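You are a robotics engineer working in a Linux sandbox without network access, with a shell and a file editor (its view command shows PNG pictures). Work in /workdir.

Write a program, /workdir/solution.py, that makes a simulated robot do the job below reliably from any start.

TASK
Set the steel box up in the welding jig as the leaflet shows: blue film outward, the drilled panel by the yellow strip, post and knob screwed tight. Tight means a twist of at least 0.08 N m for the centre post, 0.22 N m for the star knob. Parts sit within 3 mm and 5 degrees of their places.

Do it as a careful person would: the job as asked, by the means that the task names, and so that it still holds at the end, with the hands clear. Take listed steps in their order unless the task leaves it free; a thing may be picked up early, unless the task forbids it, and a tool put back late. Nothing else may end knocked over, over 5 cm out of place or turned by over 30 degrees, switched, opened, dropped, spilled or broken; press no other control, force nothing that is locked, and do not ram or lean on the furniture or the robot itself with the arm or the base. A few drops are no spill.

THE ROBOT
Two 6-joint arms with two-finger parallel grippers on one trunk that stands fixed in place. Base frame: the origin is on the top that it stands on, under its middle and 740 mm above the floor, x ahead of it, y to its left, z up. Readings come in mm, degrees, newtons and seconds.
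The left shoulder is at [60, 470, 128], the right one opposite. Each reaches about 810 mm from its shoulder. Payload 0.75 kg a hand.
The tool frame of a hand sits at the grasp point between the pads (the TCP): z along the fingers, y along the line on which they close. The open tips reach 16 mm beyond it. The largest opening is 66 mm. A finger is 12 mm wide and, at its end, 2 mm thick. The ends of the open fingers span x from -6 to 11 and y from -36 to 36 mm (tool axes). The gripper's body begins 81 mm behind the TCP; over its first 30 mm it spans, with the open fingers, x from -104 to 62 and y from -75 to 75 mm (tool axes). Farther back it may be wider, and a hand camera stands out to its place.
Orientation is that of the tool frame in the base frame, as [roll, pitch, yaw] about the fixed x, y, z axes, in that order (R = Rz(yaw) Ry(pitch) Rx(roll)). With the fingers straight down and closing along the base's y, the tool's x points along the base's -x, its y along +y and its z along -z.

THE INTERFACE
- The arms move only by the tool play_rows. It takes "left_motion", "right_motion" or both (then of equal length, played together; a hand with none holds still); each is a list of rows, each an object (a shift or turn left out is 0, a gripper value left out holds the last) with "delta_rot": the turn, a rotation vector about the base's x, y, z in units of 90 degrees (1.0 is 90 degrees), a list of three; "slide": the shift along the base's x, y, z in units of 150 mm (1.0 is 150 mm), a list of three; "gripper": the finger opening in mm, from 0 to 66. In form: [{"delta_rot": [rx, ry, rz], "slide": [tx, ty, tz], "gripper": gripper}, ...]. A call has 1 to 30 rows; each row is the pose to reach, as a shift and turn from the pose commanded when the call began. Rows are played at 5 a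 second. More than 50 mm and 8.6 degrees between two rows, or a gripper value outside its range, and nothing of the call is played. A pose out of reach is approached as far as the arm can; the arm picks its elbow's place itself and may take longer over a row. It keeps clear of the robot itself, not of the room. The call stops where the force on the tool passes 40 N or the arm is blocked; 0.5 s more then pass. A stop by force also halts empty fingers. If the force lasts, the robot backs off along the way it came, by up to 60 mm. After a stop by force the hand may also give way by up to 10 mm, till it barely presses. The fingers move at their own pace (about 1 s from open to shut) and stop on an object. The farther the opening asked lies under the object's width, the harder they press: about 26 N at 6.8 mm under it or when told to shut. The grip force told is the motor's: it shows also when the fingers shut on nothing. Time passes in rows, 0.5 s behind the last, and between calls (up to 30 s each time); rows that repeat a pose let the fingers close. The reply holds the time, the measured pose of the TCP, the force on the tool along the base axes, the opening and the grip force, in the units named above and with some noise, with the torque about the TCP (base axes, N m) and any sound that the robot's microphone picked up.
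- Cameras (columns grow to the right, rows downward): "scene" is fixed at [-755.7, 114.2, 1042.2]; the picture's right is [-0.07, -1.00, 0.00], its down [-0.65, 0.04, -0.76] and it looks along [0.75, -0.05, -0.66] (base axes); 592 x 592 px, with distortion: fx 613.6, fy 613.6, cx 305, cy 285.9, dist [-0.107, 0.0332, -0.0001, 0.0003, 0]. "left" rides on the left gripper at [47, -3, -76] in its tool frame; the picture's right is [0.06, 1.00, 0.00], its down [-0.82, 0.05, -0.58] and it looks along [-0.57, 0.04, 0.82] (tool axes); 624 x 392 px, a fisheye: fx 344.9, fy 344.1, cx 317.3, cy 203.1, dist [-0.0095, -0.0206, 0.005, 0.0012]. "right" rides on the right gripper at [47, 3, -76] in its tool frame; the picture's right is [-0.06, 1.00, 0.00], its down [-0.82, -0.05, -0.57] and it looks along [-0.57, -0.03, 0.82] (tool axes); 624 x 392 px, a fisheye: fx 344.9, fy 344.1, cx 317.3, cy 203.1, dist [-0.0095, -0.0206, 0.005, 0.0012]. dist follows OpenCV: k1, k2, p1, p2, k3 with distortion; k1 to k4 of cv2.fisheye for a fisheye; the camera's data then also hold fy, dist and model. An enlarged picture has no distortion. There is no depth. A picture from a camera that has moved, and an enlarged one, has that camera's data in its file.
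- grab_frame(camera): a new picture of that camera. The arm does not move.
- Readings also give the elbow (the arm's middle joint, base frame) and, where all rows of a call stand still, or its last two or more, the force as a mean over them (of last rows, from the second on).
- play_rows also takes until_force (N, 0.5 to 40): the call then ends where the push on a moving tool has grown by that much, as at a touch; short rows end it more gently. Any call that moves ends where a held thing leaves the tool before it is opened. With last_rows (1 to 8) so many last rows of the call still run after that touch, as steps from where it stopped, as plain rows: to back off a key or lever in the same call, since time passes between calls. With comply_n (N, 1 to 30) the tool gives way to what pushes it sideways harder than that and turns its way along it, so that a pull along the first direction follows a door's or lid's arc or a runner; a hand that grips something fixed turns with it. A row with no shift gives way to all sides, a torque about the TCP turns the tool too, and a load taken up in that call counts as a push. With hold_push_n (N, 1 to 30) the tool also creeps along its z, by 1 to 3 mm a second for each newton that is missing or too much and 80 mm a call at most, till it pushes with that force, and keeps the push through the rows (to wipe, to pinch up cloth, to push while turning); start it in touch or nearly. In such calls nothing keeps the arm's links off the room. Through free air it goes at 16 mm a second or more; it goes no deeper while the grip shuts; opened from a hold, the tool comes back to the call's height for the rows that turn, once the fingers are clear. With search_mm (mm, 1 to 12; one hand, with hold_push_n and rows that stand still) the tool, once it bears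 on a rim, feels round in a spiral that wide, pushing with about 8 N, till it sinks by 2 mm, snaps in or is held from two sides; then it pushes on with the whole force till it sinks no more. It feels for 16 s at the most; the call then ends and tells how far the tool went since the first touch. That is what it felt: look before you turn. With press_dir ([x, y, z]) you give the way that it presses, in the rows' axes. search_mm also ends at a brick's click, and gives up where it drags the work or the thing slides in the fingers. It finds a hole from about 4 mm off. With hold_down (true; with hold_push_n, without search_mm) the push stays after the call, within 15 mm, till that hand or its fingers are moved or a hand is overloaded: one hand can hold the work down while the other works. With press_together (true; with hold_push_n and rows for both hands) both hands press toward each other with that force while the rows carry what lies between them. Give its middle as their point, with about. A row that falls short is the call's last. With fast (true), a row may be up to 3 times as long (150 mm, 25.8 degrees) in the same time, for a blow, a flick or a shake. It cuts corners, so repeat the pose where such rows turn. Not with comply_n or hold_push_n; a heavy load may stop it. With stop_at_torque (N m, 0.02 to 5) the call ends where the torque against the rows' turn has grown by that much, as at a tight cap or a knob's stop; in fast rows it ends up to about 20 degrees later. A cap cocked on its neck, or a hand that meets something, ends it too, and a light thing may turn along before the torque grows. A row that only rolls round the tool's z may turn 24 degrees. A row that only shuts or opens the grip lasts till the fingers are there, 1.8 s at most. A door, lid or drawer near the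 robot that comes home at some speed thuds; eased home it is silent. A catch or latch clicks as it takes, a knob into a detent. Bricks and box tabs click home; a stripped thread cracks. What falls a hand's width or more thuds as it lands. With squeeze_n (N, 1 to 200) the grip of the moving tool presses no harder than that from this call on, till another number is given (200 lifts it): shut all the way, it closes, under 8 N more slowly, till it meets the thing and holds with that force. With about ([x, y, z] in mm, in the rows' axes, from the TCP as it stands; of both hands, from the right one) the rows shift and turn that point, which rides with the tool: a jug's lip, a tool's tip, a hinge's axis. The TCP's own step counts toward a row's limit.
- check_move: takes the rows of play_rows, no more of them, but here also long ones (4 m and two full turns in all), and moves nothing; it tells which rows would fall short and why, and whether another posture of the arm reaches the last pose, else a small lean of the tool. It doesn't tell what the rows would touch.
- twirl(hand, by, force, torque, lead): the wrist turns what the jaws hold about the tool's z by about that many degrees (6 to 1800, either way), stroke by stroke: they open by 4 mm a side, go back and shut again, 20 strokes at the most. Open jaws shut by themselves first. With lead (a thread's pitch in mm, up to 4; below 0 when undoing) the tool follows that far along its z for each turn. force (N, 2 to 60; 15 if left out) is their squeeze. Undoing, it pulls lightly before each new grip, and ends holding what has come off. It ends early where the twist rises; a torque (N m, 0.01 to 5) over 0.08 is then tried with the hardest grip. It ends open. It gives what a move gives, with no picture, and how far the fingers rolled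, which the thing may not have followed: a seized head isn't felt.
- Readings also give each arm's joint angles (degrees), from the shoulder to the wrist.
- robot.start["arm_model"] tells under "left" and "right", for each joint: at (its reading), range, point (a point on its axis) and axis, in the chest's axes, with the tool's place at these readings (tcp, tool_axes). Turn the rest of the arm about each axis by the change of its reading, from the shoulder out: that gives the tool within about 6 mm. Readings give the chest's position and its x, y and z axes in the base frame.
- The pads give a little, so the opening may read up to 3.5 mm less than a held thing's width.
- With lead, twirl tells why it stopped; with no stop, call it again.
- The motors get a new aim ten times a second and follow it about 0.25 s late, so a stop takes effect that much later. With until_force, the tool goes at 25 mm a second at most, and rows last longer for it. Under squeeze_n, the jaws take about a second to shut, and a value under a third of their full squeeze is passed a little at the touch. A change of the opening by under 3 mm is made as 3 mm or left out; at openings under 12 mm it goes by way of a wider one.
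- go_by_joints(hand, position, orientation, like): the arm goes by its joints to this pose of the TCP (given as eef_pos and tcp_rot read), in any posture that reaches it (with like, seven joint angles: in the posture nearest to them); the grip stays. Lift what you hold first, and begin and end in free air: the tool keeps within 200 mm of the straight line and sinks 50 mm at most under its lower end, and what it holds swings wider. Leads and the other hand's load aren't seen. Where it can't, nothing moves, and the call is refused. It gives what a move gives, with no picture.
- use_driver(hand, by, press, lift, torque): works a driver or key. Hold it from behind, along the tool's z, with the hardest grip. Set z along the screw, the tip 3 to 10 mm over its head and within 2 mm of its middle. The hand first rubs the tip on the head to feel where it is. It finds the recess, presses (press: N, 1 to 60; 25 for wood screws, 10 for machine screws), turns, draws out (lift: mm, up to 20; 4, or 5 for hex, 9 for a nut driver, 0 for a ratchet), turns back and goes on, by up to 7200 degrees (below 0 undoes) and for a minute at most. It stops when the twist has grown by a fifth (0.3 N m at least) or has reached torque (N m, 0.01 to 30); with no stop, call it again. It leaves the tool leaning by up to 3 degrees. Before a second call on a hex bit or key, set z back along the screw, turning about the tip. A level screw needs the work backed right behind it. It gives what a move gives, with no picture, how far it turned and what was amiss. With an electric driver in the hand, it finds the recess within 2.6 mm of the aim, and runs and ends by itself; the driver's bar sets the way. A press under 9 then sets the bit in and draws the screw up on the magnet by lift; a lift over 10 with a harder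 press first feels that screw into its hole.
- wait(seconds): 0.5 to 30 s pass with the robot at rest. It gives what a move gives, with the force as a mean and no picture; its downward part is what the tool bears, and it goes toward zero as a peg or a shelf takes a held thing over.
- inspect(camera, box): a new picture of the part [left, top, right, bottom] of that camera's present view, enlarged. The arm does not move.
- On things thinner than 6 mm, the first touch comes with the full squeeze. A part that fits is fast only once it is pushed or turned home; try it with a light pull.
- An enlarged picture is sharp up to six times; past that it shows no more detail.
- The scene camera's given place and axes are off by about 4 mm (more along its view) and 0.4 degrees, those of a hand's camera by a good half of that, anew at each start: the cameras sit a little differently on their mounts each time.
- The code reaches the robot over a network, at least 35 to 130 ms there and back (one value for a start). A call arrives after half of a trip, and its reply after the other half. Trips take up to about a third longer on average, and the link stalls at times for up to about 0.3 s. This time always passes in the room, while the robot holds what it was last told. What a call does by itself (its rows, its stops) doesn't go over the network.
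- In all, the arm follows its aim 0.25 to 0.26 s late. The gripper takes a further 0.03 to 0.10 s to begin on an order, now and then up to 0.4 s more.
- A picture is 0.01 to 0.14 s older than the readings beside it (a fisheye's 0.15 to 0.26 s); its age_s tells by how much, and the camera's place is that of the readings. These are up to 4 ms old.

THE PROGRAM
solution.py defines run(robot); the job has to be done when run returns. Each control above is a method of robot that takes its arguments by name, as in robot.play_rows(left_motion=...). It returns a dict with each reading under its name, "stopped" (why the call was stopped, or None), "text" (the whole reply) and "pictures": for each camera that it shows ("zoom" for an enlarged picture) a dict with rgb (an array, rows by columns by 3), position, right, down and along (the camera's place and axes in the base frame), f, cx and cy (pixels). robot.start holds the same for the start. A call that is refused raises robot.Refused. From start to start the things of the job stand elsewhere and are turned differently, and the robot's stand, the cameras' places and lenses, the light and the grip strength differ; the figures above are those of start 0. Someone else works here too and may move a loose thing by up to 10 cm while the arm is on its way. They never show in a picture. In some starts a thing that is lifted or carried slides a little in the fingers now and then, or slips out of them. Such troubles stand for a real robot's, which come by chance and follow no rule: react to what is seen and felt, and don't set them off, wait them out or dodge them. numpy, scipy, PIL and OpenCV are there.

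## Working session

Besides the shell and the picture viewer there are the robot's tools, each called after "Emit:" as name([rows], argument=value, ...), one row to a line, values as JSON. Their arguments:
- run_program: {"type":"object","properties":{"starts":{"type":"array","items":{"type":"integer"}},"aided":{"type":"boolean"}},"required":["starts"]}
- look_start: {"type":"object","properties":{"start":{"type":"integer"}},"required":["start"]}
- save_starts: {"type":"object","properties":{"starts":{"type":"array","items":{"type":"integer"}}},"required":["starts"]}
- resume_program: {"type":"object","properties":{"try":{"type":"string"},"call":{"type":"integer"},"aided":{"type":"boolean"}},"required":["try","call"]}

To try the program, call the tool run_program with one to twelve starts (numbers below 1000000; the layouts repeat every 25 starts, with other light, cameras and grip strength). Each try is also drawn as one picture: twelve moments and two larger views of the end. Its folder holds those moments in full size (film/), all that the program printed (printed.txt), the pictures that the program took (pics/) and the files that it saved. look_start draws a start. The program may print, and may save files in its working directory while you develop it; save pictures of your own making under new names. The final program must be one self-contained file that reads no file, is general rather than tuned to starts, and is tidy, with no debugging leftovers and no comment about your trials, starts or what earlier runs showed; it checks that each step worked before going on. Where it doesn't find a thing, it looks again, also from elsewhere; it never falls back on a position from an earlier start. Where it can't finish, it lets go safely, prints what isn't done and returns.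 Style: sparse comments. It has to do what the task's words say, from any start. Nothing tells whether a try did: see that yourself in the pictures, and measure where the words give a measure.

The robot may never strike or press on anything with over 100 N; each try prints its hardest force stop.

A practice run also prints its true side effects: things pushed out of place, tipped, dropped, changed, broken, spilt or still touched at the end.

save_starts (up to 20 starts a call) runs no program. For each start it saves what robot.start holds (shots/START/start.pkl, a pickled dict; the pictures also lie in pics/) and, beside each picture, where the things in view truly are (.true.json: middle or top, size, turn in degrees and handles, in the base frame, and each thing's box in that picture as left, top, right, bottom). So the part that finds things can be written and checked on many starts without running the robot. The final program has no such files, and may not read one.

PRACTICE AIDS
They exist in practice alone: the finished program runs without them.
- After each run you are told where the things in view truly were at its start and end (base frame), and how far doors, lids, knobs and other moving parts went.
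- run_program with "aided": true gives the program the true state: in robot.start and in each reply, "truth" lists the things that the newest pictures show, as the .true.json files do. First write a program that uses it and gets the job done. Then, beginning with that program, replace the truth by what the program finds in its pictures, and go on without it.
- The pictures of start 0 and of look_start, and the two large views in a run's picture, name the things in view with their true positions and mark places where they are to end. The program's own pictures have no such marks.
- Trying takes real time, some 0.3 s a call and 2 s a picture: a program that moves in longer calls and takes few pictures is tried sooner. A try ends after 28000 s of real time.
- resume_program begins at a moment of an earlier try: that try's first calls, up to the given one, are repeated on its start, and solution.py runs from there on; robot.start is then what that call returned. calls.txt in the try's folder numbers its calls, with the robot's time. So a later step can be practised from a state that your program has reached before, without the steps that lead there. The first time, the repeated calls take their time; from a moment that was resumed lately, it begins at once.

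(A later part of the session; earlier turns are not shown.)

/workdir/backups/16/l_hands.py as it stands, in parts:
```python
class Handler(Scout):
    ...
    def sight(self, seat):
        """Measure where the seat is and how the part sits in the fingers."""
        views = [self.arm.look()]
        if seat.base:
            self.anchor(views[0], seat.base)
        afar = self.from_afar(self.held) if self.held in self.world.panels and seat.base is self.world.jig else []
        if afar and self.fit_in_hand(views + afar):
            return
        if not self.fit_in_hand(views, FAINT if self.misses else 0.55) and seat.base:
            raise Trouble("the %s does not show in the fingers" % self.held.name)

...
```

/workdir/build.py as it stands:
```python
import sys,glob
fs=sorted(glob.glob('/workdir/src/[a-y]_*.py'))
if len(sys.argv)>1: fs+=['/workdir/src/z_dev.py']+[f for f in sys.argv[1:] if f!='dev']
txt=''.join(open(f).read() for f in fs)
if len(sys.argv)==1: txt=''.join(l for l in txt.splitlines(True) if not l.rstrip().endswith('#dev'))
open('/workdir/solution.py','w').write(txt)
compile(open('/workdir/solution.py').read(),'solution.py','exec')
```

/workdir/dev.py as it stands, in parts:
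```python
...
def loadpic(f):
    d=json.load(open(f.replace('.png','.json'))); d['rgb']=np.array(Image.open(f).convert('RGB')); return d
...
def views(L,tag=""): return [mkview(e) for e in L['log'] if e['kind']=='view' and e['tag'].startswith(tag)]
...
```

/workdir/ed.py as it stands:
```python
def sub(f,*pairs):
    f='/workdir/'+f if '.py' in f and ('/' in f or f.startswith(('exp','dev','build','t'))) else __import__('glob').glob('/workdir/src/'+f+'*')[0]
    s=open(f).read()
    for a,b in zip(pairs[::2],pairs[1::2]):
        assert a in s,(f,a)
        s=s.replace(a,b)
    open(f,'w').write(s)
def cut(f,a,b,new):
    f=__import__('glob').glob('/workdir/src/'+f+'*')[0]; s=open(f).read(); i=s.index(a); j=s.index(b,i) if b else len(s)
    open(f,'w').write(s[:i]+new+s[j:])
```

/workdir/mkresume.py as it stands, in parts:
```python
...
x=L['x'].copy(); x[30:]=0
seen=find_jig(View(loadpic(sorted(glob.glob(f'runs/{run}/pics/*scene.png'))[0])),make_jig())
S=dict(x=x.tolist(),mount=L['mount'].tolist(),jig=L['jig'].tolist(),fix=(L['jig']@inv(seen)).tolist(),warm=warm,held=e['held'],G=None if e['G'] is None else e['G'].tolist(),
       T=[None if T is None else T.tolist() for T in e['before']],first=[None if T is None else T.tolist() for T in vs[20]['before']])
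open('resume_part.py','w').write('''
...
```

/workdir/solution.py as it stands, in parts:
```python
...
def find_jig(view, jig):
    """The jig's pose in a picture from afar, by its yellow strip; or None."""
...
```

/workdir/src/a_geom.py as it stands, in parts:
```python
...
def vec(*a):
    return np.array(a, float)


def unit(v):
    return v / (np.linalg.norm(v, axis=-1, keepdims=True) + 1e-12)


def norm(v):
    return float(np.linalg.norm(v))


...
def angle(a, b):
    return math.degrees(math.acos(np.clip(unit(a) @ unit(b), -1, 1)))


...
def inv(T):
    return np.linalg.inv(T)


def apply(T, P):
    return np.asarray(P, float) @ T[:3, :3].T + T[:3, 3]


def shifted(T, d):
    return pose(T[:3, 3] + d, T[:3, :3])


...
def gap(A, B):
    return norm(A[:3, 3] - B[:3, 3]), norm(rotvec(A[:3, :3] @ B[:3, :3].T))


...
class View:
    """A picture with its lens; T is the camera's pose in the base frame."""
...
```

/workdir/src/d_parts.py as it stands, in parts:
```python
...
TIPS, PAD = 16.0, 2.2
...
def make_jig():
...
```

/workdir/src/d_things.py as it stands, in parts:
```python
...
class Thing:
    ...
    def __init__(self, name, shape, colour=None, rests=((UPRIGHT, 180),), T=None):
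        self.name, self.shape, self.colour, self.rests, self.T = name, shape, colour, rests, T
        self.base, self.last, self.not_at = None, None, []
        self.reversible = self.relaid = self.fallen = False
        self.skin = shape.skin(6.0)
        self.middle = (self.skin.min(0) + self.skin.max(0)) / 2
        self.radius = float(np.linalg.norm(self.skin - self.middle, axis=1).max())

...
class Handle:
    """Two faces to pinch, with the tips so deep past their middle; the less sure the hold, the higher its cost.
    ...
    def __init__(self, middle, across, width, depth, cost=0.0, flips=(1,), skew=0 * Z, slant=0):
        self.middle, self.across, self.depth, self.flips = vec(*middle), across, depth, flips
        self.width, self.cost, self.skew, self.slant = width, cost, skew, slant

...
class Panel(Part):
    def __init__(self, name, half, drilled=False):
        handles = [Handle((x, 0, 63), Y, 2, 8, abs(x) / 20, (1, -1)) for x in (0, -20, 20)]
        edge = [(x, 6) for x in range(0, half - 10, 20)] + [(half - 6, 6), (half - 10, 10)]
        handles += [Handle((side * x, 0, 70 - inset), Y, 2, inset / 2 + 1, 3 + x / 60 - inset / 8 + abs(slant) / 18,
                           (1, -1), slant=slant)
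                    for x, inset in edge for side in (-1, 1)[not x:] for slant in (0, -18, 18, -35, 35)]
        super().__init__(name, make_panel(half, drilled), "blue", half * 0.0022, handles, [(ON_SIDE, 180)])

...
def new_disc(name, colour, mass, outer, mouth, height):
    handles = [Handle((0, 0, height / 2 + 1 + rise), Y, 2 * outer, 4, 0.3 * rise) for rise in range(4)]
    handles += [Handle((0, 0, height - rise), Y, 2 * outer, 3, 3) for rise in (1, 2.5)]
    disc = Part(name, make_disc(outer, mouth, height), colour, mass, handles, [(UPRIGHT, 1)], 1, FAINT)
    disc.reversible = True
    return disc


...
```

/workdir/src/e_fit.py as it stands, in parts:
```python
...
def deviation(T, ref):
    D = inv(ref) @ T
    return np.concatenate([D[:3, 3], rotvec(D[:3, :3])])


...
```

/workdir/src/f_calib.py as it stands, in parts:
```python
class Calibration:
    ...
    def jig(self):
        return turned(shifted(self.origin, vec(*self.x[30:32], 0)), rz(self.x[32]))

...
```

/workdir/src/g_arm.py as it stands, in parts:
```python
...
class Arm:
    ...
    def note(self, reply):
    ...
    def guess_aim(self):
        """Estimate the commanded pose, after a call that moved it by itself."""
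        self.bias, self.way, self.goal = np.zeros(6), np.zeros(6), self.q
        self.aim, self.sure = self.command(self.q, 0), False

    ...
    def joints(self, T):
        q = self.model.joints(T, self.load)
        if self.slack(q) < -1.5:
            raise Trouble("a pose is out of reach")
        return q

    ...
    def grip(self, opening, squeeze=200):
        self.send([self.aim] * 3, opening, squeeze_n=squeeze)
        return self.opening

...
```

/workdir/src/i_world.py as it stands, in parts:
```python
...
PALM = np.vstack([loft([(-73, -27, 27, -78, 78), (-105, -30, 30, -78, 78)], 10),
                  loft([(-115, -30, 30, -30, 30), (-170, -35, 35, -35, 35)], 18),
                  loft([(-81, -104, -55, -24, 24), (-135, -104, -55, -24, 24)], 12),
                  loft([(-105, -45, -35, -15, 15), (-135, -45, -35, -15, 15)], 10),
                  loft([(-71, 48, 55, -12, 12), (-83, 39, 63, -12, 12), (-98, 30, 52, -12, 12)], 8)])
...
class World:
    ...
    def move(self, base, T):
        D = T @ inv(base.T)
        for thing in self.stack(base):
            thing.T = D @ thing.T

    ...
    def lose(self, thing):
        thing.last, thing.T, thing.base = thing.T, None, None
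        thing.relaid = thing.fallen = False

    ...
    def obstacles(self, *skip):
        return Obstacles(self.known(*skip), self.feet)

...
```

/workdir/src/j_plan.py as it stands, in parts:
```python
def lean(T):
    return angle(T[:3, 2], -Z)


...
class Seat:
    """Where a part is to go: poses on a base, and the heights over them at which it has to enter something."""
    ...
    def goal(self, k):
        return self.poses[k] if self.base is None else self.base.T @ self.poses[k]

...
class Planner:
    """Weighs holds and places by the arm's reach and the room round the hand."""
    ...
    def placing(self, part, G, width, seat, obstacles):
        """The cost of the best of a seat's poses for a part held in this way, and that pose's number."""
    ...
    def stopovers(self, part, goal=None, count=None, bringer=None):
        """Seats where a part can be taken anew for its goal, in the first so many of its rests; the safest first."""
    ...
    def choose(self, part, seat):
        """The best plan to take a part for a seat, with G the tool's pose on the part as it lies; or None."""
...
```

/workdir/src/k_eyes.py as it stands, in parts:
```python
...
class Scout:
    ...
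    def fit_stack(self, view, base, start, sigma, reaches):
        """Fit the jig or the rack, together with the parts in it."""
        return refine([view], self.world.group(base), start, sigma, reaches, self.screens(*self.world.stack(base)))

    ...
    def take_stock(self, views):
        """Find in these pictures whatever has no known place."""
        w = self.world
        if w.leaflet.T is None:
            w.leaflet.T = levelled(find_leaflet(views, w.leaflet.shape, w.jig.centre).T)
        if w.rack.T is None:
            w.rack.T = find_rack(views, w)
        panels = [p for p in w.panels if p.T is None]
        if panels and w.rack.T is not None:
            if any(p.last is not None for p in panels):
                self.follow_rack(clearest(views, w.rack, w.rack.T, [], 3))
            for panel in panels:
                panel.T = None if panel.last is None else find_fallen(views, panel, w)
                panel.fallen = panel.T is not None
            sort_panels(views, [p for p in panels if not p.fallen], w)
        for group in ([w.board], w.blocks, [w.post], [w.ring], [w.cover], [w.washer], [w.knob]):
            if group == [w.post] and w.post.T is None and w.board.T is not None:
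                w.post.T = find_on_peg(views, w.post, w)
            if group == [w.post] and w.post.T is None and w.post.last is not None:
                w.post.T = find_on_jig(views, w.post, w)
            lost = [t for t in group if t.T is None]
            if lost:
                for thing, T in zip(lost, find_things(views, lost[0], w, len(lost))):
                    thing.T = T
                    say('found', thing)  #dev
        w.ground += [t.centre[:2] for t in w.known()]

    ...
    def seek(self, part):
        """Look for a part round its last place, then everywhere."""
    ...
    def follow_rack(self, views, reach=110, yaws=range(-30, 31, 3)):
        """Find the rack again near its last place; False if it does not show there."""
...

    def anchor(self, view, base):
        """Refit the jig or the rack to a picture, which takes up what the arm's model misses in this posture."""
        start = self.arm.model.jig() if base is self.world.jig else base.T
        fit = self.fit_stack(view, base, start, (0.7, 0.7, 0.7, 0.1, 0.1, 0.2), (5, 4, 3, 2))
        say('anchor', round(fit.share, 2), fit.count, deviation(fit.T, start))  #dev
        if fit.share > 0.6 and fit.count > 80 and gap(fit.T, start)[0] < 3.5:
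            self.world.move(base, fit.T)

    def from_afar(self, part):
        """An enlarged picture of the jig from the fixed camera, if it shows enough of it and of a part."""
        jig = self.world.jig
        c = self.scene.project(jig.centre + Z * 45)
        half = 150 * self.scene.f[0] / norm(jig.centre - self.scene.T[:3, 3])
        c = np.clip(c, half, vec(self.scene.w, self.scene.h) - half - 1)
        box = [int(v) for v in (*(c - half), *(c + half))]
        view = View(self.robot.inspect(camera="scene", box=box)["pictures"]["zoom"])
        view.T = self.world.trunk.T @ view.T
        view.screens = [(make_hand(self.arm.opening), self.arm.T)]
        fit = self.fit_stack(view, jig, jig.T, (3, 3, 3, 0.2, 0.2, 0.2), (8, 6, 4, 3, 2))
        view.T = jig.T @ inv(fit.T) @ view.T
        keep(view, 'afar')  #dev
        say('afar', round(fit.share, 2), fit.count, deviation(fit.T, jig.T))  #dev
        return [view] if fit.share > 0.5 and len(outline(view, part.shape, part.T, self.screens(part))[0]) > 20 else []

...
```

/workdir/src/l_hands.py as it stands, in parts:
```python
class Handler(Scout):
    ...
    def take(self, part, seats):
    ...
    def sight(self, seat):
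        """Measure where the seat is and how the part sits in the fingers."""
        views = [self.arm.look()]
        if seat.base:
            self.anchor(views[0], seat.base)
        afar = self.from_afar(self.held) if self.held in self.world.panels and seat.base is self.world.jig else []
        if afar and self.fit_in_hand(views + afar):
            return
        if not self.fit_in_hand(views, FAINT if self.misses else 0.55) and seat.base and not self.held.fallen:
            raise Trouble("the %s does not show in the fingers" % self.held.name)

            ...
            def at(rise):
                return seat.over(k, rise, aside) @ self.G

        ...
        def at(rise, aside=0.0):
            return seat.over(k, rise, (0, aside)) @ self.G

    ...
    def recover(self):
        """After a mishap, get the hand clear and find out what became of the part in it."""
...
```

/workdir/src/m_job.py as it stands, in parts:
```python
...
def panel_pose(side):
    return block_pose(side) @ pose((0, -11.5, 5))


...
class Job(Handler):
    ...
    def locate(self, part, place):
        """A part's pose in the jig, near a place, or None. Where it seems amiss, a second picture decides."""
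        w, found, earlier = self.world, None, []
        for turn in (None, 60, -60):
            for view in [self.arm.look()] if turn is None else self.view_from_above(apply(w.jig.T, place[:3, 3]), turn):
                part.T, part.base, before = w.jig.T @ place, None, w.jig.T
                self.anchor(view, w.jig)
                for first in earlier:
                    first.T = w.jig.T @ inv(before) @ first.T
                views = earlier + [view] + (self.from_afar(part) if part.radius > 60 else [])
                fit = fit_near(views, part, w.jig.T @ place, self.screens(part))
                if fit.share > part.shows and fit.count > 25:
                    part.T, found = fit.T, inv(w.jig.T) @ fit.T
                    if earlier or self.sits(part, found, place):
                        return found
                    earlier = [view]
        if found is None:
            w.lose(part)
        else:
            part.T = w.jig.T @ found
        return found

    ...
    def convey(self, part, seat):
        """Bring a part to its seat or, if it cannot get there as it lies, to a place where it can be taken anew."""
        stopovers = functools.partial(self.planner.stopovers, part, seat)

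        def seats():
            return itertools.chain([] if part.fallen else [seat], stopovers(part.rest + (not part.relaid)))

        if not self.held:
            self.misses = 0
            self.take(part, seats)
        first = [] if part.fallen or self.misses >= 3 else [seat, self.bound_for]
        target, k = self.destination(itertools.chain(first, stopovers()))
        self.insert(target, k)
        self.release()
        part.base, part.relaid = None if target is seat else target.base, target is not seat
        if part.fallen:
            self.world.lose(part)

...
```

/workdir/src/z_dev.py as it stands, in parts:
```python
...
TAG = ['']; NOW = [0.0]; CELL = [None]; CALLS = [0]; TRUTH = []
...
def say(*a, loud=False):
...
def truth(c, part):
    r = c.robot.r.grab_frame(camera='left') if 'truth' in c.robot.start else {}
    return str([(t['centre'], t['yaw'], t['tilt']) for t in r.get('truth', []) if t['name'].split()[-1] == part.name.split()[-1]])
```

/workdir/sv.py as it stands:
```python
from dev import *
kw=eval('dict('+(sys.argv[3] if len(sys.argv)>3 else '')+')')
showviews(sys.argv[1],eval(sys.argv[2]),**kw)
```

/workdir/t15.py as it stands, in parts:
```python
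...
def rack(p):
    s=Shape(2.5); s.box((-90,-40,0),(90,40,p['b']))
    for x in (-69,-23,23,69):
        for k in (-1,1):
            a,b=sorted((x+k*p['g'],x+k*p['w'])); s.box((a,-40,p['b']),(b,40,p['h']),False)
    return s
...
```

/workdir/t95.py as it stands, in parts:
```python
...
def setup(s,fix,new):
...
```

```bash
cd /workdir; python3 - <<'E'
from ed import *
sub('l_hands','''            self.anchor(views[0], seat.base)
        afar =''','''            self.anchor(views[0], seat.base)
        if self.held.fallen:
            return
        afar =''',''' and seat.base and not self.held.fallen:''',''' and seat.base:''')
E
cp -r src backups/17
cat > code_drop.txt <<'E'
rng = np.random.default_rng(SEED); TAG[0] = 'panel'
for trial in range(TRIALS):
    p = rng.choice([q for q in w.panels if q.base is w.rack])
    seat = Seat(jig, [panel_pose(s) for s in ((1,3) if p in w.short else (2,) if p is w.drilled else (0,))], (23,))
    self.planner.shunned = []
    self.take(p, lambda: [seat])
    d = unit((jig.centre - p.centre) * (1, 1, 0)) * rng.uniform(0, 1) + Z * rng.uniform(0.4, 1) + vec(*rng.normal(0, 0.15, 2), 0)
    T = arm.aim; n = rng.integers(0, 2)
    rows = arm.rows([shifted(T, unit(d) * s) for s in (15, 45, 85, 110, 110)])
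    for r in rows[n:]: r['gripper'] = 12.0
    arm.note(self.robot.play_rows(left_motion=rows)); arm.guess_aim()
    p.T = arm.T @ inv(self.G); w.lose(p); self.held, arm.load = None, 0.0
    self.recover(); say('DROPPED', trial, p.name, loud=True)
    for k in range(6):
        try:
            if not self.held:
                if p.T is None: self.seek(p)
                say('  FOUND', p, p.fallen, apply(inv(w.rack.T), p.centre), truth(self, p), loud=True)
                if not p.fallen: break
            self.convey(p, seat)
        except Trouble as m:
            say('  TROUBLE', m, loud=True); self.misses += 1; self.recover()
            if 'not to be found' in str(m): return
    else: return
E
grep -n "MOUNTED\|plan .*panel" runs/054_start157/say.txt runs/054_start149/say.txt runs/054_start151/say.txt| cut -c1-110 | grep panel
```

```text
runs/054_start157/say.txt:235:490 v49 plan drilled panel(424,500,45.0 t0 y144) cost 1.0 width 2 opening 18 lea
runs/054_start157/say.txt:271:538 v58 MOUNTED drilled panel
runs/054_start157/say.txt:272:538 v58 plan long panel(451,538,44.3 t0 y144) cost 1.1 width 2 opening 18 lean 0
runs/054_start149/say.txt:256:571 v51 plan drilled panel(372,437,45.0 t0 y147) cost 1.2 width 2 opening 18 lea
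runs/054_start149/say.txt:292:612 v60 MOUNTED drilled panel
runs/054_start149/say.txt:293:612 v60 plan long panel(398,476,45.1 t0 y147) cost 1.1 width 2 opening 18 lean 0
runs/054_start149/say.txt:329:657 v69 MOUNTED long panel
runs/054_start149/say.txt:330:657 v69 plan short panel(322,360,44.6 t0 y147) cost 1.4 width 2 opening 18 lean 
runs/054_start149/say.txt:371:714 v80 plan short panel(192,122,58.7 t7 y134) cost 1.5 width 2 opening 18 lean 
runs/054_start149/say.txt:404:765 v89 MOUNTED short panel
runs/054_start149/say.txt:405:765 v89 plan short panel(348,399,44.7 t0 y147) cost 1.5 width 2 opening 18 lean 
runs/054_start149/say.txt:441:810 v98 MOUNTED short panel
runs/054_start151/say.txt:258:519 v51 plan drilled panel(511,501,45.0 t0 y141) cost 1.1 width 2 opening 18 lea
runs/054_start151/say.txt:294:559 v60 MOUNTED drilled panel
runs/054_start151/say.txt:295:559 v60 plan long panel(540,536,44.1 t0 y141) cost 1.2 width 2 opening 18 lean 0
runs/054_start151/say.txt:330:612 v69 MOUNTED long panel
runs/054_start151/say.txt:331:612 v69 plan short panel(454,429,44.3 t0 y141) cost 1.1 width 2 opening 18 lean 
runs/054_start151/say.txt:366:655 v78 MOUNTED short panel
runs/054_start151/say.txt:367:655 v78 plan short panel(483,464,44.2 t0 y141) cost 1.0 width 2 opening 18 lean 
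runs/054_start151/say.txt:402:698 v87 MOUNTED short panel
```

```bash
cd /workdir; python3 mkresume.py 054_start149 59 "$(sed 's/SEED/1/; s/TRIALS/6/' code_drop.txt)"
```

```text
call [['385', '612.0', 's', 'play_rows'], ['386', '612.2', 's', 'grab_frame']]
```

Emit:
resume_program(try="054_start149", call=386, aided=true)

```text
start 149: the program ran to its end; ended at 1015 s after 183 calls; force stops 0; side effects: none; picture: runs/060_start149/film.png
truly, at the start (base frame, mm): slotted block middle [106.0, 293.0, 14.0], turned -144.0 degrees; drilled side panel middle [366.0, 445.0, 45.0], turned -32.0 degrees; slotted block middle [120.0, -22.0, 14.0], turned 103.0 degrees; short side panel middle [342.0, 406.0, 45.0], turned -32.0 degrees; slotted block middle [54.0, 69.0, 14.0], turned -46.0 degrees; long side panel middle [391.0, 484.0, 45.0], turned -32.0 degrees; slotted block middle [189.0, 16.0, 14.0], turned 137.0 degrees; short side panel middle [317.0, 367.0, 45.0], turned -32.0 degrees; purge ring middle [731.0, 378.0, 7.0], turned 64.0 degrees; top cover middle [82.0, -238.0, 15.0], turned 94.0 degrees; thrust washer middle [551.0, 352.0, 17.0], turned -126.0 degrees; centre post middle [608.0, 348.0, 70.0], turned -156.0 degrees; star knob middle [443.0, 214.0, 12.0], turned 141.0 degrees; panel rack middle [354.0, 426.0, 14.0], turned -122.0 degrees; peg board middle [540.0, 317.0, 12.0], turned -156.0 degrees
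truly, at the end (base frame, mm): slotted block middle [200.0, 224.0, 30.0], turned -135.0 degrees; drilled side panel middle [208.0, 216.0, 56.0], turned -135.0 degrees; slotted block middle [288.0, 136.0, 30.0], turned 45.0 degrees; short side panel middle [327.0, 387.0, 50.0], turned -32.0 degrees; slotted block middle [306.0, 242.0, 30.0], turned 135.0 degrees; long side panel middle [391.0, 484.0, 45.0], turned -32.0 degrees; slotted block middle [182.0, 118.0, 30.0], turned -45.0 degrees; short side panel middle [313.0, 367.0, 45.0], turned -32.0 degrees; purge ring middle [244.0, 180.0, 23.0], turned -74.0 degrees; top cover middle [82.0, -238.0, 15.0], turned 94.0 degrees; thrust washer middle [551.0, 352.0, 17.0], turned -126.0 degrees; centre post middle [244.0, 180.0, 74.0], turned 83.0 degrees; star knob middle [443.0, 214.0, 12.0], turned 141.0 degrees; panel rack middle [354.0, 426.0, 14.0], turned -122.0 degrees; peg board middle [540.0, 317.0, 12.0], turned -156.0 degrees; leaflet middle [497.0, -5.0, 133.0], turned -140.0 degrees
633 v1 DROPPED 0 short panel
645 v4   FOUND short panel(323,361,44.5 t0 y147) False [-69.0 -0.0 45.0] [([208.0, 216.0, 56.0], -135.0, 0), ([342.0, 406.0, 45.0], -32.0, 0), ([391.0, 484.0, 45.0], -32.0, 0), ([313.0, 368.0, 45.0], -32.0, 3)]
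683 v5 DROPPED 1 short panel
698 v8   FOUND short panel(348,399,44.4 t0 y147) False [-23.0 -0.0 45.0] [([208.0, 216.0, 56.0], -135.0, 0), ([339.0, 408.0, 45.0], -32.0, 0), ([391.0, 484.0, 45.0], -32.0, 0), ([313.0, 368.0, 45.0], -32.0, 3)]
734 v9 DROPPED 2 short panel
749 v12   FOUND short panel(333,380,48.8 t49 y147) True [-46.2 -0.7 51.1] [([208.0, 216.0, 56.0], -135.0, 0), ([327.0, 387.0, 50.0], -32.0, 45), ([391.0, 484.0, 45.0], -32.0, 0), ([313.0, 367.0, 45.0], -32.0, 4)]
781 v15   TROUBLE the short panel cannot be taken where it lies
800 v18   FOUND short panel(332,380,51.0 t48 y147) True [-46.4 1.3 53.3] [([208.0, 216.0, 56.0], -135.0, 0), ([327.0, 387.0, 50.0], -32.0, 45), ([391.0, 484.0, 45.0], -32.0, 0), ([313.0, 367.0, 45.0], -32.0, 4)]
825 v20   TROUBLE the short panel cannot be taken where it lies
844 v23   FOUND short panel(332,379,49.3 t50 y147) True [-46.9 0.8 51.9] [([208.0, 216.0, 56.0], -135.0, 0), ([327.0, 387.0, 50.0], -32.0, 45), ([391.0, 484.0, 45.0], -32.0, 0), ([313.0, 367.0, 45.0], -32.0, 4)]
871 v25   TROUBLE the short panel cannot be taken where it lies
890 v28   FOUND short panel(332,379,49.5 t50 y147) True [-46.8 1.1 52.6] [([208.0, 216.0, 56.0], -135.0, 0), ([327.0, 387.0, 50.0], -32.0, 45), ([391.0, 484.0, 45.0], -32.0, 0), ([313.0, 367.0, 45.0], -32.0, 4)]
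915 v31   TROUBLE the short panel cannot be taken where it lies
933 v34   FOUND short panel(332,380,50.6 t48 y147) True [-46.4 1.3 52.9] [([208.0, 216.0, 56.0], -135.0, 0), ([327.0, 387.0, 50.0], -32.0, 45), ([391.0, 484.0, 45.0], -32.0, 0), ([313.0, 367.0, 45.0], -32.0, 4)]
952 v36   TROUBLE the short panel cannot be taken where it lies
971 v39   FOUND short panel(332,380,50.5 t49 y147) True [-46.3 1.3 52.9] [([208.0, 216.0, 56.0], -135.0, 0), ([327.0, 387.0, 50.0], -32.0, 45), ([391.0, 484.0, 45.0], -32.0, 0), ([313.0, 367.0, 45.0], -32.0, 4)]
1005 v42   TROUBLE the short panel cannot be taken where it lies
1011 v42 DONE
real 292 s, sim 1015 s, cpu 163 s, peak 213 MB
```

```bash
cd /workdir; python3 sv.py 060_start149 "[10,11,12,13,14,15]" "size=430,cols=3"; grep -n "fallen\|review short" runs/060_start149/say.txt | cut -c1-140 | head -12
```

```text
4:618 v1 review short panel(323,361,44.5 t0 y147) 0.81 59 [0.4 0.0 -0.0 -0.1 0.0 0.0]
18:645 v4 fallen short panel 0.73 355 [315.1 360.1 39.8] [0.5 0.8 -0.1]
23:668 v5 review short panel(347,397,44.6 t0 y147) 0.95 69 [0.3 -0.0 -0.0 0.0 0.0 -0.0]
36:698 v8 fallen short panel 0.85 594 [344.6 401.6 47.8] [-0.5 -0.8 -0.0]
41:721 v9 review short panel(347,397,44.5 t0 y146) 0.88 66 [1.3 -0.0 0.0 0.1 0.0 -0.4]
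54:749 v12 fallen short panel 0.76 358 [333.1 379.7 48.8] [-0.4 -0.5 -0.8]
58:771 v13 review short panel(333,380,48.8 t49 y147) 0.85 111 [0.3 0.3 0.7 1.4 -0.4 -0.7]
63:774 v14 review short panel(333,380,49.6 t47 y147) 0.76 41 [-0.7 0.1 -0.1 0.4 -0.1 -0.1]
67:781 v15 review short panel(334,379,49.6 t47 y147) 0.98 114 [2.1 1.4 0.7 1.1 1.0 0.8]
75:800 v18 fallen short panel 0.84 358 [331.9 380.0 51.0] [-0.4 -0.5 -0.7]
79:819 v19 review short panel(332,380,51.0 t48 y147) 0.97 72 [-0.4 1.3 0.5 1.8 -0.5 -1.1]
83:825 v20 review short panel(332,379,51.1 t47 y146) 0.99 98 [0.8 1.6 -0.9 1.0 0.9 1.5]
```

View /tmp/a.png

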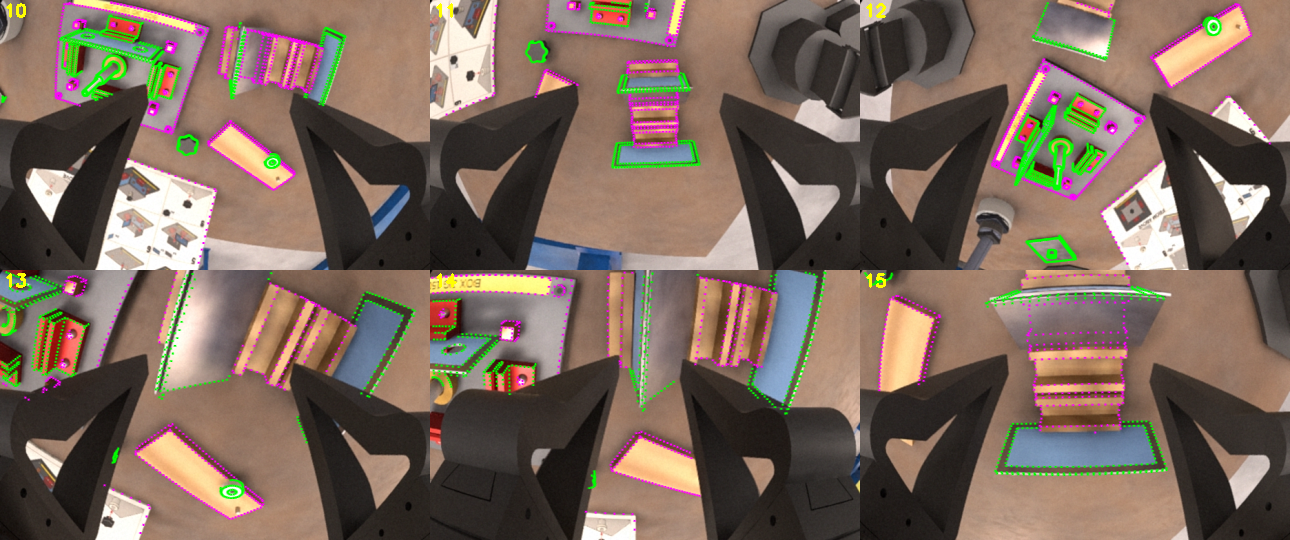

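```bash
cd /workdir; python3 - <<'E'
from ed import *
cut('d_things','        edge = [(x, 6)','        super().__init__(name, make_panel','''        rim = [(x, 64, 4) for x in range(0, half - 10, 20)] + [(half - 10, 60, 6)]
        rim += [(half - 5, z, 3.5) for z in (65, 55, 45, 35)]
        handles += [Handle((side * x, 0, z), Y, 2, depth, 3.5 + x / 60 - depth / 4 + abs(slant) / 18, (1, -1), slant=slant)
                    for x, z, depth in rim for side in (-1, 1)[not x:] for slant in (0, -18, 18, -35, 35)]
''')
E
cat > t101.py <<'E'
from dev import *
import time, t38, sys
def test(r,n):
    L,a,w,es=t38.setup(r); t38.at(w,es[n],'after')
    p=[q for q in w.panels if q.T is not None and angle(q.T[:3,2],Z)>10][0]
    for q in w.panels:
        if q is not p: q.base=w.rack if norm(q.centre-w.rack.centre)<120 else w.jig
    p.fallen=True; P=Planner(a,w); t=time.time()
    s=next(P.stopovers(p)); c=P.choose(p,s); print(r,n,'%.1fs'%(time.time()-t),end=' ')
    if c:
        k=P.placing(p,c.grip.G,c.grip.width,s,w.obstacles(p))[1]; T=p.T@c.G
        print('cost %.1f gripcost %.1f slant %d o%d lean %d final lean %d'%(c.cost,c.grip.cost,2*c.grip.play-5,c.opening,lean(T),lean(s.goal(k)@c.grip.G)),'tips',apply(c.grip.G,vec(PAD,0,TIPS)),'q',a.model.joints(T,0),a.model.joints(s.goal(k)@c.grip.G,0),'palm %.1f'%apply(T,PALM)[:,2].min())
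    else: print(None)
if __name__=='__main__':
  for r,n in (('060_start149',12),('060_start149',13),('060_start149',19),('060_start149',20),('055_start157',3),('056_start148',3),('057_start79',3),('059_start53',3)): test(r,n)
E
python3 t101.py
```

```text
060_start149 12 3.0s cost 6.4 gripcost 5.3 slant 35 o28 lean 13 final lean 0 tips [45.   0.  61.5] q [-33.12  -3.21 125.16  19.69  61.47  -6.69] [-11.36  -1.41 121.13   4.2   61.88  23.76] palm 133.1
060_start149 13 1.9s cost 5.5 gripcost 4.4 slant 35 o28 lean 12 final lean 0 tips [ 0.  0. 60.] q [-31.92   5.53 115.99  18.01  62.13  -4.22] [-14.4    6.96 112.31   4.06  62.76  20.55] palm 134.9
060_start149 19 5.4s cost 13.1 gripcost 5.3 slant 35 o28 lean 33 final lean 45 tips [42.53  0.   32.53] q [ -1.12 -18.86 148.05 -35.67  28.12 -83.26] [-22.35  47.03  72.16  12.83 107.42  11.05] palm 73.9Traceback (most recent call last):
  File "/workdir/t101.py", line 15, in <module>
    for r,n in (('060_start149',12),('060_start149',13),('060_start149',19),('060_start149',20),('055_start157',3),('056_start148',3),('057_start79',3),('059_start53',3)): test(r,n)
                                                                                                                                                                            ~~~~^^^^^
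  File "/workdir/t101.py", line 5, in test
    p=[q for q in w.panels if q.T is not None and angle(q.T[:3,2],Z)>10][0]
      ~~~~~~~~~~~~~~~~~~~~~~~~~~~~~~~~~~~~~~~~~~~~~~~~~~~~~~~~~~~~~~~~~~^^^
IndexError: list index out of range
```

```bash
cd /workdir; python3 - <<'E'
s=open('mkresume.py').read()
s=s.replace("vs[20]['before']","vs[min(20,len(vs)-1)]['before']").replace("seen=find_jig(View(loadpic(sorted(glob.glob(f'runs/{run}/pics/*scene.png'))[0])),make_jig())","seen=find_jig(View(loadpic(sorted(glob.glob(f'runs/{run}/pics/*scene.png'))[0])),make_jig()); seen=L['jig'] if seen is None else seen")
open('mkresume.py','w').write(s)
s=open('code_drop.txt').read()
a=s.index("    for k in range(6):")
body=s[a:]
first="def fix(p):\n    seat = Seat(jig, [panel_pose(s) for s in ((1,3) if p in w.short else (2,) if p is w.drilled else (0,))], (23,))\n"+body.replace("if not p.fallen: break","if not p.fallen: return True").replace("    else: return\n","").replace("range(6)","range(4)")
s=first+"for p in w.panels:\n    if p.T is None and not fix(p): return\n"+s[:a]+"    if not fix(p): return\n"
open('code_drop.txt','w').write(s)
E
cat code_drop.txt; python3 mkresume.py 060_start149 10 "$(sed 's/SEED/2/; s/TRIALS/5/' code_drop.txt)"; head -3 runs/060_start149/calls.txt
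```

```text
def fix(p):
    seat = Seat(jig, [panel_pose(s) for s in ((1,3) if p in w.short else (2,) if p is w.drilled else (0,))], (23,))
    for k in range(4):
        try:
            if not self.held:
                if p.T is None: self.seek(p)
                say('  FOUND', p, p.fallen, apply(inv(w.rack.T), p.centre), truth(self, p), loud=True)
                if not p.fallen: return True
            self.convey(p, seat)
        except Trouble as m:
            say('  TROUBLE', m, loud=True); self.misses += 1; self.recover()
            if 'not to be found' in str(m): return
for p in w.panels:
    if p.T is None and not fix(p): return
rng = np.random.default_rng(SEED); TAG[0] = 'panel'
for trial in range(TRIALS):
    p = rng.choice([q for q in w.panels if q.base is w.rack])
    seat = Seat(jig, [panel_pose(s) for s in ((1,3) if p in w.short else (2,) if p is w.drilled else (0,))], (23,))
    self.planner.shunned = []
    self.take(p, lambda: [seat])
    d = unit((jig.centre - p.centre) * (1, 1, 0)) * rng.uniform(0, 1) + Z * rng.uniform(0.4, 1) + vec(*rng.normal(0, 0.15, 2), 0)
    T = arm.aim; n = rng.integers(0, 2)
    rows = arm.rows([shifted(T, unit(d) * s) for s in (15, 45, 85, 110, 110)])
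    for r in rows[n:]: r['gripper'] = 12.0
    arm.note(self.robot.play_rows(left_motion=rows)); arm.guess_aim()
    p.T = arm.T @ inv(self.G); w.lose(p); self.held, arm.load = None, 0.0
    self.recover(); say('DROPPED', trial, p.name, loud=True)
    if not fix(p): return
call [['452', '739.8', 's', 'play_rows'], ['453', '739.9', 's', 'grab_frame']]
1 0.9 s go_by_joints
2 2.3 s play_rows
3 2.4 s grab_frame
```

Emit:
resume_program(try="060_start149", call=453, aided=true)

```text
start 149: the program ran to its end; ended at 1156 s after 347 calls; force stops 0; side effects: none; picture: runs/061_start149/film.png
truly, at the start (base frame, mm): slotted block middle [106.0, 293.0, 14.0], turned -144.0 degrees; drilled side panel middle [366.0, 445.0, 45.0], turned -32.0 degrees; slotted block middle [120.0, -22.0, 14.0], turned 103.0 degrees; short side panel middle [342.0, 406.0, 45.0], turned -32.0 degrees; slotted block middle [54.0, 69.0, 14.0], turned -46.0 degrees; long side panel middle [391.0, 484.0, 45.0], turned -32.0 degrees; slotted block middle [189.0, 16.0, 14.0], turned 137.0 degrees; short side panel middle [317.0, 367.0, 45.0], turned -32.0 degrees; purge ring middle [731.0, 378.0, 7.0], turned 64.0 degrees; top cover middle [82.0, -238.0, 15.0], turned 94.0 degrees; thrust washer middle [551.0, 352.0, 17.0], turned -126.0 degrees; centre post middle [608.0, 348.0, 70.0], turned -156.0 degrees; star knob middle [443.0, 214.0, 12.0], turned 141.0 degrees; panel rack middle [354.0, 426.0, 14.0], turned -122.0 degrees; peg board middle [540.0, 317.0, 12.0], turned -156.0 degrees
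truly, at the end (base frame, mm): slotted block middle [200.0, 224.0, 30.0], turned -135.0 degrees; drilled side panel middle [208.0, 216.0, 56.0], turned -135.0 degrees; slotted block middle [288.0, 136.0, 30.0], turned 45.0 degrees; short side panel middle [337.0, 408.0, 45.0], turned 146.0 degrees; slotted block middle [306.0, 242.0, 30.0], turned 135.0 degrees; long side panel middle [386.0, 481.0, 45.0], turned -33.0 degrees; slotted block middle [182.0, 118.0, 30.0], turned -45.0 degrees; short side panel middle [308.0, 368.0, 45.0], turned -33.0 degrees; purge ring middle [244.0, 180.0, 23.0], turned -74.0 degrees; thrust washer middle [551.0, 352.0, 17.0], turned -126.0 degrees; centre post middle [244.0, 180.0, 74.0], turned 83.0 degrees; panel rack middle [349.0, 425.0, 14.0], turned -123.0 degrees; peg board middle [540.0, 317.0, 12.0], turned -156.0 degrees; leaflet middle [497.0, -5.0, 133.0], turned -140.0 degrees
753 v3   FOUND short panel(332,379,53.2 t49 y146) True [-48.1 1.6 54.6] [([208.0, 216.0, 56.0], -135.0, 0), ([327.0, 387.0, 50.0], -32.0, 45), ([391.0, 484.0, 45.0], -32.0, 0), ([313.0, 367.0, 45.0], -32.0, 4)]
909 v12   TROUBLE the short panel does not go in
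976 v20   TROUBLE the short panel does not go in
1037 v28   TROUBLE the short panel does not go in
1098 v36   TROUBLE the short panel does not go in
1102 v37 DONE
real 224 s, sim 1156 s, cpu 22 s, peak 206 MB
```

```bash
cd /workdir; sed -n 1,50p runs/061_start149/say.txt | cut -c1-150;  python3 sv.py 061_start149 "[4,5,6,7,8,9]" "size=430,cols=3"
```

```text
741 v0 go 1
743 v1 go 1
747 v2 go 1
753 v3 rack 0.76 785 [2.2 0.8 -0.5 -0.0 -0.3 0.2]
753 v3 fallen short panel 0.89 507 [332.2 379.2 53.2] [-0.4 -0.5 -0.8]
753 v3   FOUND short panel(332,379,53.2 t49 y146) True [-48.1 1.6 54.6] [([208.0, 216.0, 56.0], -135.0, 0), ([327.0, 387.0, 50.0], -32.0, 45), ([391.0
753 v3 plan short panel(332,379,53.2 t49 y146) cost 5.9 width 2 opening 28 lean 15  [-33.1 5.2 116.1 18.8 67.9 -7.7]
753 v3 go 1
766 v4 rack 0.72 466 [-0.6 -1.3 0.3 -0.0 -1.0 0.0]
766 v4 review short panel(332,379,53.2 t49 y146) 0.75 118 [-0.7 0.5 -0.4 0.4 0.3 1.2]
766 v4 review peg board(545,307,5.4 t0 y23) 0.95 190 [0.1 -1.3 -0.4 -0.1 -0.2 0.1]
766 v4 plan short panel(333,379,52.7 t49 y147) cost 12.6 width 2 opening 28 lean 31  [-8.6 -19.8 147.1 -15.7 25.6 -110.4]
766 v4 go 1
777 v5 rack 0.77 446 [0.0 2.0 -0.9 0.2 0.6 0.2]
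777 v5 review short panel(333,379,52.7 t49 y147) 0.82 99 [1.7 0.2 -0.4 0.7 0.4 0.6]
781 v5 creep 0.83 1.97 [0.0 -0.1 -1.0 0.1 -0.8 0.2]
782 v5 creep -0.26 1.11 [-0.7 -0.5 -0.0 -0.1 -1.3 0.1]
787 v5 at grip [0.4 -0.4 0.4 -0.0 -0.2 -0.0]
789 v5 gripped 4.90 [-4.2 -3.5 -3.9 0.3 0.9 -1.3]
792 v5 lifted [1.7 2.1 0.8 0.3 0.2 0.7] 1.10
792 v5 go 3
   HELD short side panel [338.0 407.0 135.0] y148 t2
799 v6 anchor 0.50 292 [-3.6 -1.0 -1.2 0.0 -0.0 -0.8]
   HELD short side panel [338.0 407.0 63.0] y148 t1
811 v7 anchor 0.20 117 [-0.4 -0.9 1.9 0.1 -0.1 -0.3]
820 v7 at gate 18 0 0 [-1.4 -0.2 -2.5 -0.9 -0.7 0.2]
821 v7 creep 4.93 17.59 [-1.2 -0.1 -4.8 -0.4 0.7 0.1]
   HELD short side panel [340.0 406.0 64.0] y148 t2
831 v8 anchor 0.16 96 [-0.6 -0.8 1.2 -0.0 -0.0 0.1]
838 v8 at gate 18 0 0 [-0.6 0.2 -1.8 0.1 0.3 0.1]
839 v8 creep 5.37 28.26 [-0.4 0.2 -5.4 -0.1 0.3 -0.1]
   HELD short side panel [339.0 407.0 64.0] y148 t2
848 v9 anchor 0.21 125 [-0.2 -0.6 1.0 0.1 -0.0 -0.3]
857 v9 at gate 18 0 0.90 [-0.3 0.1 -2.0 -0.9 -0.0 -0.0]
858 v9 creep 5.41 25.98 [-0.2 0.1 -5.4 -0.9 -0.0 -0.0]
   HELD short side panel [339.0 406.0 64.0] y148 t2
868 v10 anchor 0.20 122 [-0.7 -0.3 1.3 0.1 -0.0 0.1]
877 v10 at gate 18 0 -0.90 [-0.2 0.2 -2.3 -0.5 -1.1 -0.2]
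878 v10 creep 4.75 17.74 [-0.2 0.5 -4.8 0.1 0.2 -0.0]
   HELD short side panel [339.0 405.0 64.0] y148 t2
888 v11 anchor 0.24 151 [-2.0 0.4 3.0 -0.0 -0.0 -0.3]
896 v11 at gate 18 1.20 0 [-0.4 0.1 -1.9 -1.2 0.0 0.2]
897 v11 creep 5.12 25.47 [-1.1 0.6 -5.0 -0.8 -0.1 -0.1]
   HELD short side panel [338.0 408.0 63.0] y148 t1
905 v12 anchor 0.28 156 [-2.0 -1.2 3.0 0.0 -0.0 -0.5]
907 v12 at gate 18 -1.20 0 [-0.2 -0.3 -1.1 -0.1 -0.3 0.0]
908 v12 creep 5.05 24.60 [-0.1 -0.3 -5.1 -0.2 -0.2 -0.1]
909 v12   TROUBLE the short panel does not go in
910 v12 recover 1.10 True
   HELD short side panel [338.0 406.0 125.0] y149 t1
```

View /tmp/a.png

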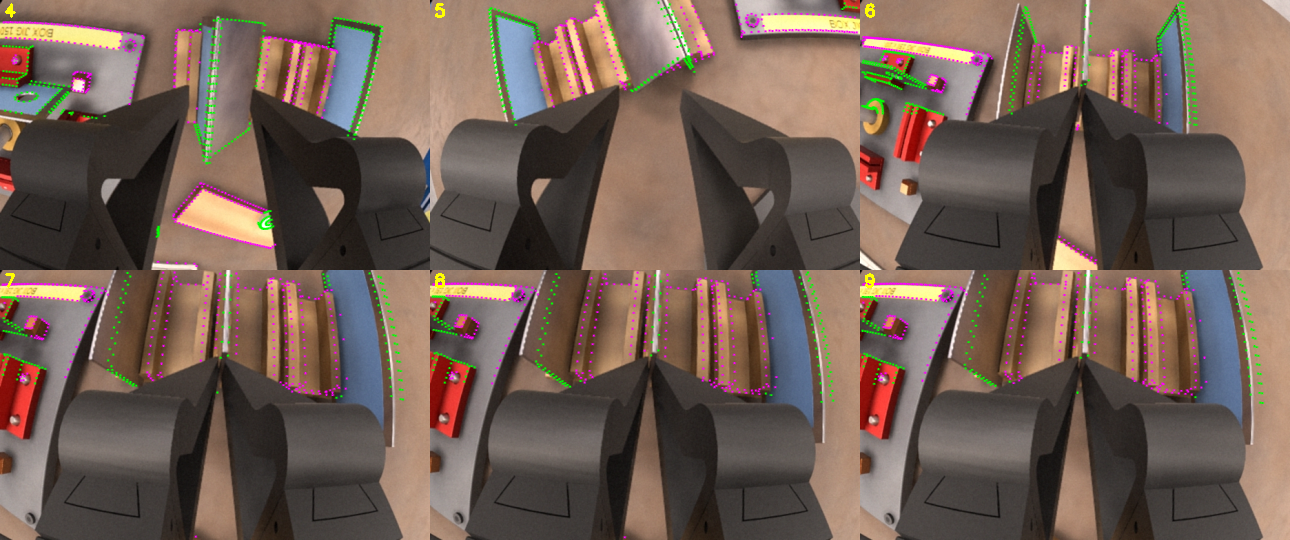

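```bash
cd /workdir; python3 - <<'E'
from ed import *
cut('l_hands','''        if seat.base:
            self.anchor(views[0], seat.base)''','''        if afar and''','''        if seat.base is self.world.rack:
            self.follow_rack(views, 12, (-3, 0, 3))
            return
        if seat.base:
            self.anchor(views[0])
        afar = self.from_afar(self.held) if self.held in self.world.panels else []
''')
cut('k_eyes','    def anchor(','    def from_afar','''    def anchor(self, view):
        """Refit the jig to a picture, which takes up what the arm's model misses in this posture."""
        jig, start = self.world.jig, self.arm.model.jig()
        fit = self.fit_stack(view, jig, start, (0.7, 0.7, 0.7, 0.1, 0.1, 0.2), (5, 4, 3, 2))
        say('anchor', round(fit.share, 2), fit.count, deviation(fit.T, start))  #dev
        if fit.share > 0.6 and fit.count > 80 and gap(fit.T, start)[0] < 3.5:
            self.world.move(jig, fit.T)

''')
sub('m_job','self.anchor(view, w.jig)','self.anchor(view)','''        part.base, part.relaid = None if target is seat else target.base, target is not seat
        if part.fallen:
''','''        part.relaid = target is not seat
        if target.base is self.world.rack:
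''')
E
python3 mkresume.py 060_start149 10 "$(sed 's/SEED/2/; s/TRIALS/5/' code_drop.txt)"
```

```text
call [['452', '739.8', 's', 'play_rows'], ['453', '739.9', 's', 'grab_frame']]
```

Emit:
resume_program(try="060_start149", call=453, aided=true)

```text
start 149: the program ran to its end; ended at 1079 s after 209 calls; force stops 0; side effects: none; picture: runs/062_start149/film.png
truly, at the start (base frame, mm): slotted block middle [106.0, 293.0, 14.0], turned -144.0 degrees; drilled side panel middle [366.0, 445.0, 45.0], turned -32.0 degrees; slotted block middle [120.0, -22.0, 14.0], turned 103.0 degrees; short side panel middle [342.0, 406.0, 45.0], turned -32.0 degrees; slotted block middle [54.0, 69.0, 14.0], turned -46.0 degrees; long side panel middle [391.0, 484.0, 45.0], turned -32.0 degrees; slotted block middle [189.0, 16.0, 14.0], turned 137.0 degrees; short side panel middle [317.0, 367.0, 45.0], turned -32.0 degrees; purge ring middle [731.0, 378.0, 7.0], turned 64.0 degrees; top cover middle [82.0, -238.0, 15.0], turned 94.0 degrees; thrust washer middle [551.0, 352.0, 17.0], turned -126.0 degrees; centre post middle [608.0, 348.0, 70.0], turned -156.0 degrees; star knob middle [443.0, 214.0, 12.0], turned 141.0 degrees; panel rack middle [354.0, 426.0, 14.0], turned -122.0 degrees; peg board middle [540.0, 317.0, 12.0], turned -156.0 degrees
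truly, at the end (base frame, mm): slotted block middle [200.0, 224.0, 30.0], turned -135.0 degrees; drilled side panel middle [208.0, 216.0, 56.0], turned -135.0 degrees; slotted block middle [288.0, 136.0, 30.0], turned 45.0 degrees; short side panel middle [335.0, 409.0, 45.0], turned 147.0 degrees; slotted block middle [306.0, 242.0, 30.0], turned 135.0 degrees; long side panel middle [367.0, 441.0, 45.0], turned 147.0 degrees; slotted block middle [182.0, 118.0, 30.0], turned -45.0 degrees; short side panel middle [312.0, 367.0, 45.0], turned -33.0 degrees; purge ring middle [244.0, 180.0, 23.0], turned -74.0 degrees; top cover middle [82.0, -238.0, 15.0], turned 94.0 degrees; thrust washer middle [551.0, 352.0, 17.0], turned -126.0 degrees; centre post middle [244.0, 180.0, 74.0], turned 83.0 degrees; star knob middle [443.0, 214.0, 12.0], turned 141.0 degrees; panel rack middle [353.0, 425.0, 14.0], turned -123.0 degrees; peg board middle [540.0, 317.0, 12.0], turned -156.0 degrees
753 v3   FOUND short panel(332,379,53.8 t49 y146) True [-48.1 1.7 54.8] [([208.0, 216.0, 56.0], -135.0, 0), ([327.0, 387.0, 50.0], -32.0, 45), ([391.0, 484.0, 45.0], -32.0, 0), ([313.0, 367.0, 45.0], -32.0, 4)]
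823 v10   FOUND short panel(346,398,44.4 t1 y-34) False [-23.0 0.0 45.0] [([208.0, 216.0, 56.0], -135.0, 0), ([337.0, 408.0, 45.0], 147.0, 0), ([391.0, 483.0, 45.0], -33.0, 0), ([312.0, 367.0, 45.0], -33.0, 4)]
850 v11 DROPPED 0 short panel
862 v14   FOUND short panel(346,397,45.7 t1 y-34) False [-23.0 0.0 45.0] [([208.0, 216.0, 56.0], -135.0, 0), ([336.0, 409.0, 45.0], 147.0, 0), ([391.0, 483.0, 45.0], -33.0, 0), ([312.0, 367.0, 45.0], -33.0, 4)]
884 v15 DROPPED 1 short panel
895 v18   FOUND short panel(346,397,46.5 t1 y-34) False [-23.0 -0.0 45.0] [([208.0, 216.0, 56.0], -135.0, 0), ([335.0, 409.0, 45.0], 147.0, 0), ([391.0, 483.0, 45.0], -33.0, 0), ([312.0, 367.0, 45.0], -33.0, 4)]
918 v19 DROPPED 2 long panel
930 v22   FOUND long panel(398,473,45.6 t1 y146) False [69.0 0.0 45.0] [([208.0, 216.0, 56.0], -135.0, 0), ([335.0, 409.0, 45.0], 147.0, 0), ([386.0, 484.0, 45.0], -33.0, 3), ([312.0, 367.0, 45.0], -33.0, 4)]
955 v23 DROPPED 3 long panel
967 v26   FOUND long panel(370,439,30.1 t89 y147) True [24.1 3.5 30.7] [([208.0, 216.0, 56.0], -135.0, 0), ([335.0, 409.0, 45.0], 147.0, 0), ([363.0, 447.0, 29.0], -32.0, 90), ([312.0, 367.0, 45.0], -33.0, 4)]
1036 v33   FOUND long panel(373,435,44.8 t1 y146) False [23.0 -0.0 45.0] [([208.0, 216.0, 56.0], -135.0, 0), ([335.0, 409.0, 45.0], 147.0, 0), ([369.0, 441.0, 45.0], 147.0, 178), ([312.0, 367.0, 45.0], -33.0, 4)]
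1059 v34 DROPPED 4 long panel
1070 v37   FOUND long panel(372,436,43.7 t1 y146) False [23.0 0.0 45.0] [([208.0, 216.0, 56.0], -135.0, 0), ([335.0, 409.0, 45.0], 147.0, 0), ([367.0, 441.0, 45.0], 147.0, 177), ([312.0, 367.0, 45.0], -33.0, 4)]
1070 v37 DONE
real 200 s, sim 1079 s, cpu 71 s, peak 212 MB
```

```bash
cd /workdir; sed -i 's/rng.integers(0, 2)/rng.integers(1, 3)/; s/, truth(self, p), loud/, loud/' code_drop.txt; python3 mkresume.py 054_start151 68 "$(sed 's/SEED/3/; s/TRIALS/7/' code_drop.txt)"
```

```text
call [['420', '612.0', 's', 'play_rows'], ['421', '612.1', 's', 'grab_frame'], ['422', '612.3', 's', 'inspect']]
```

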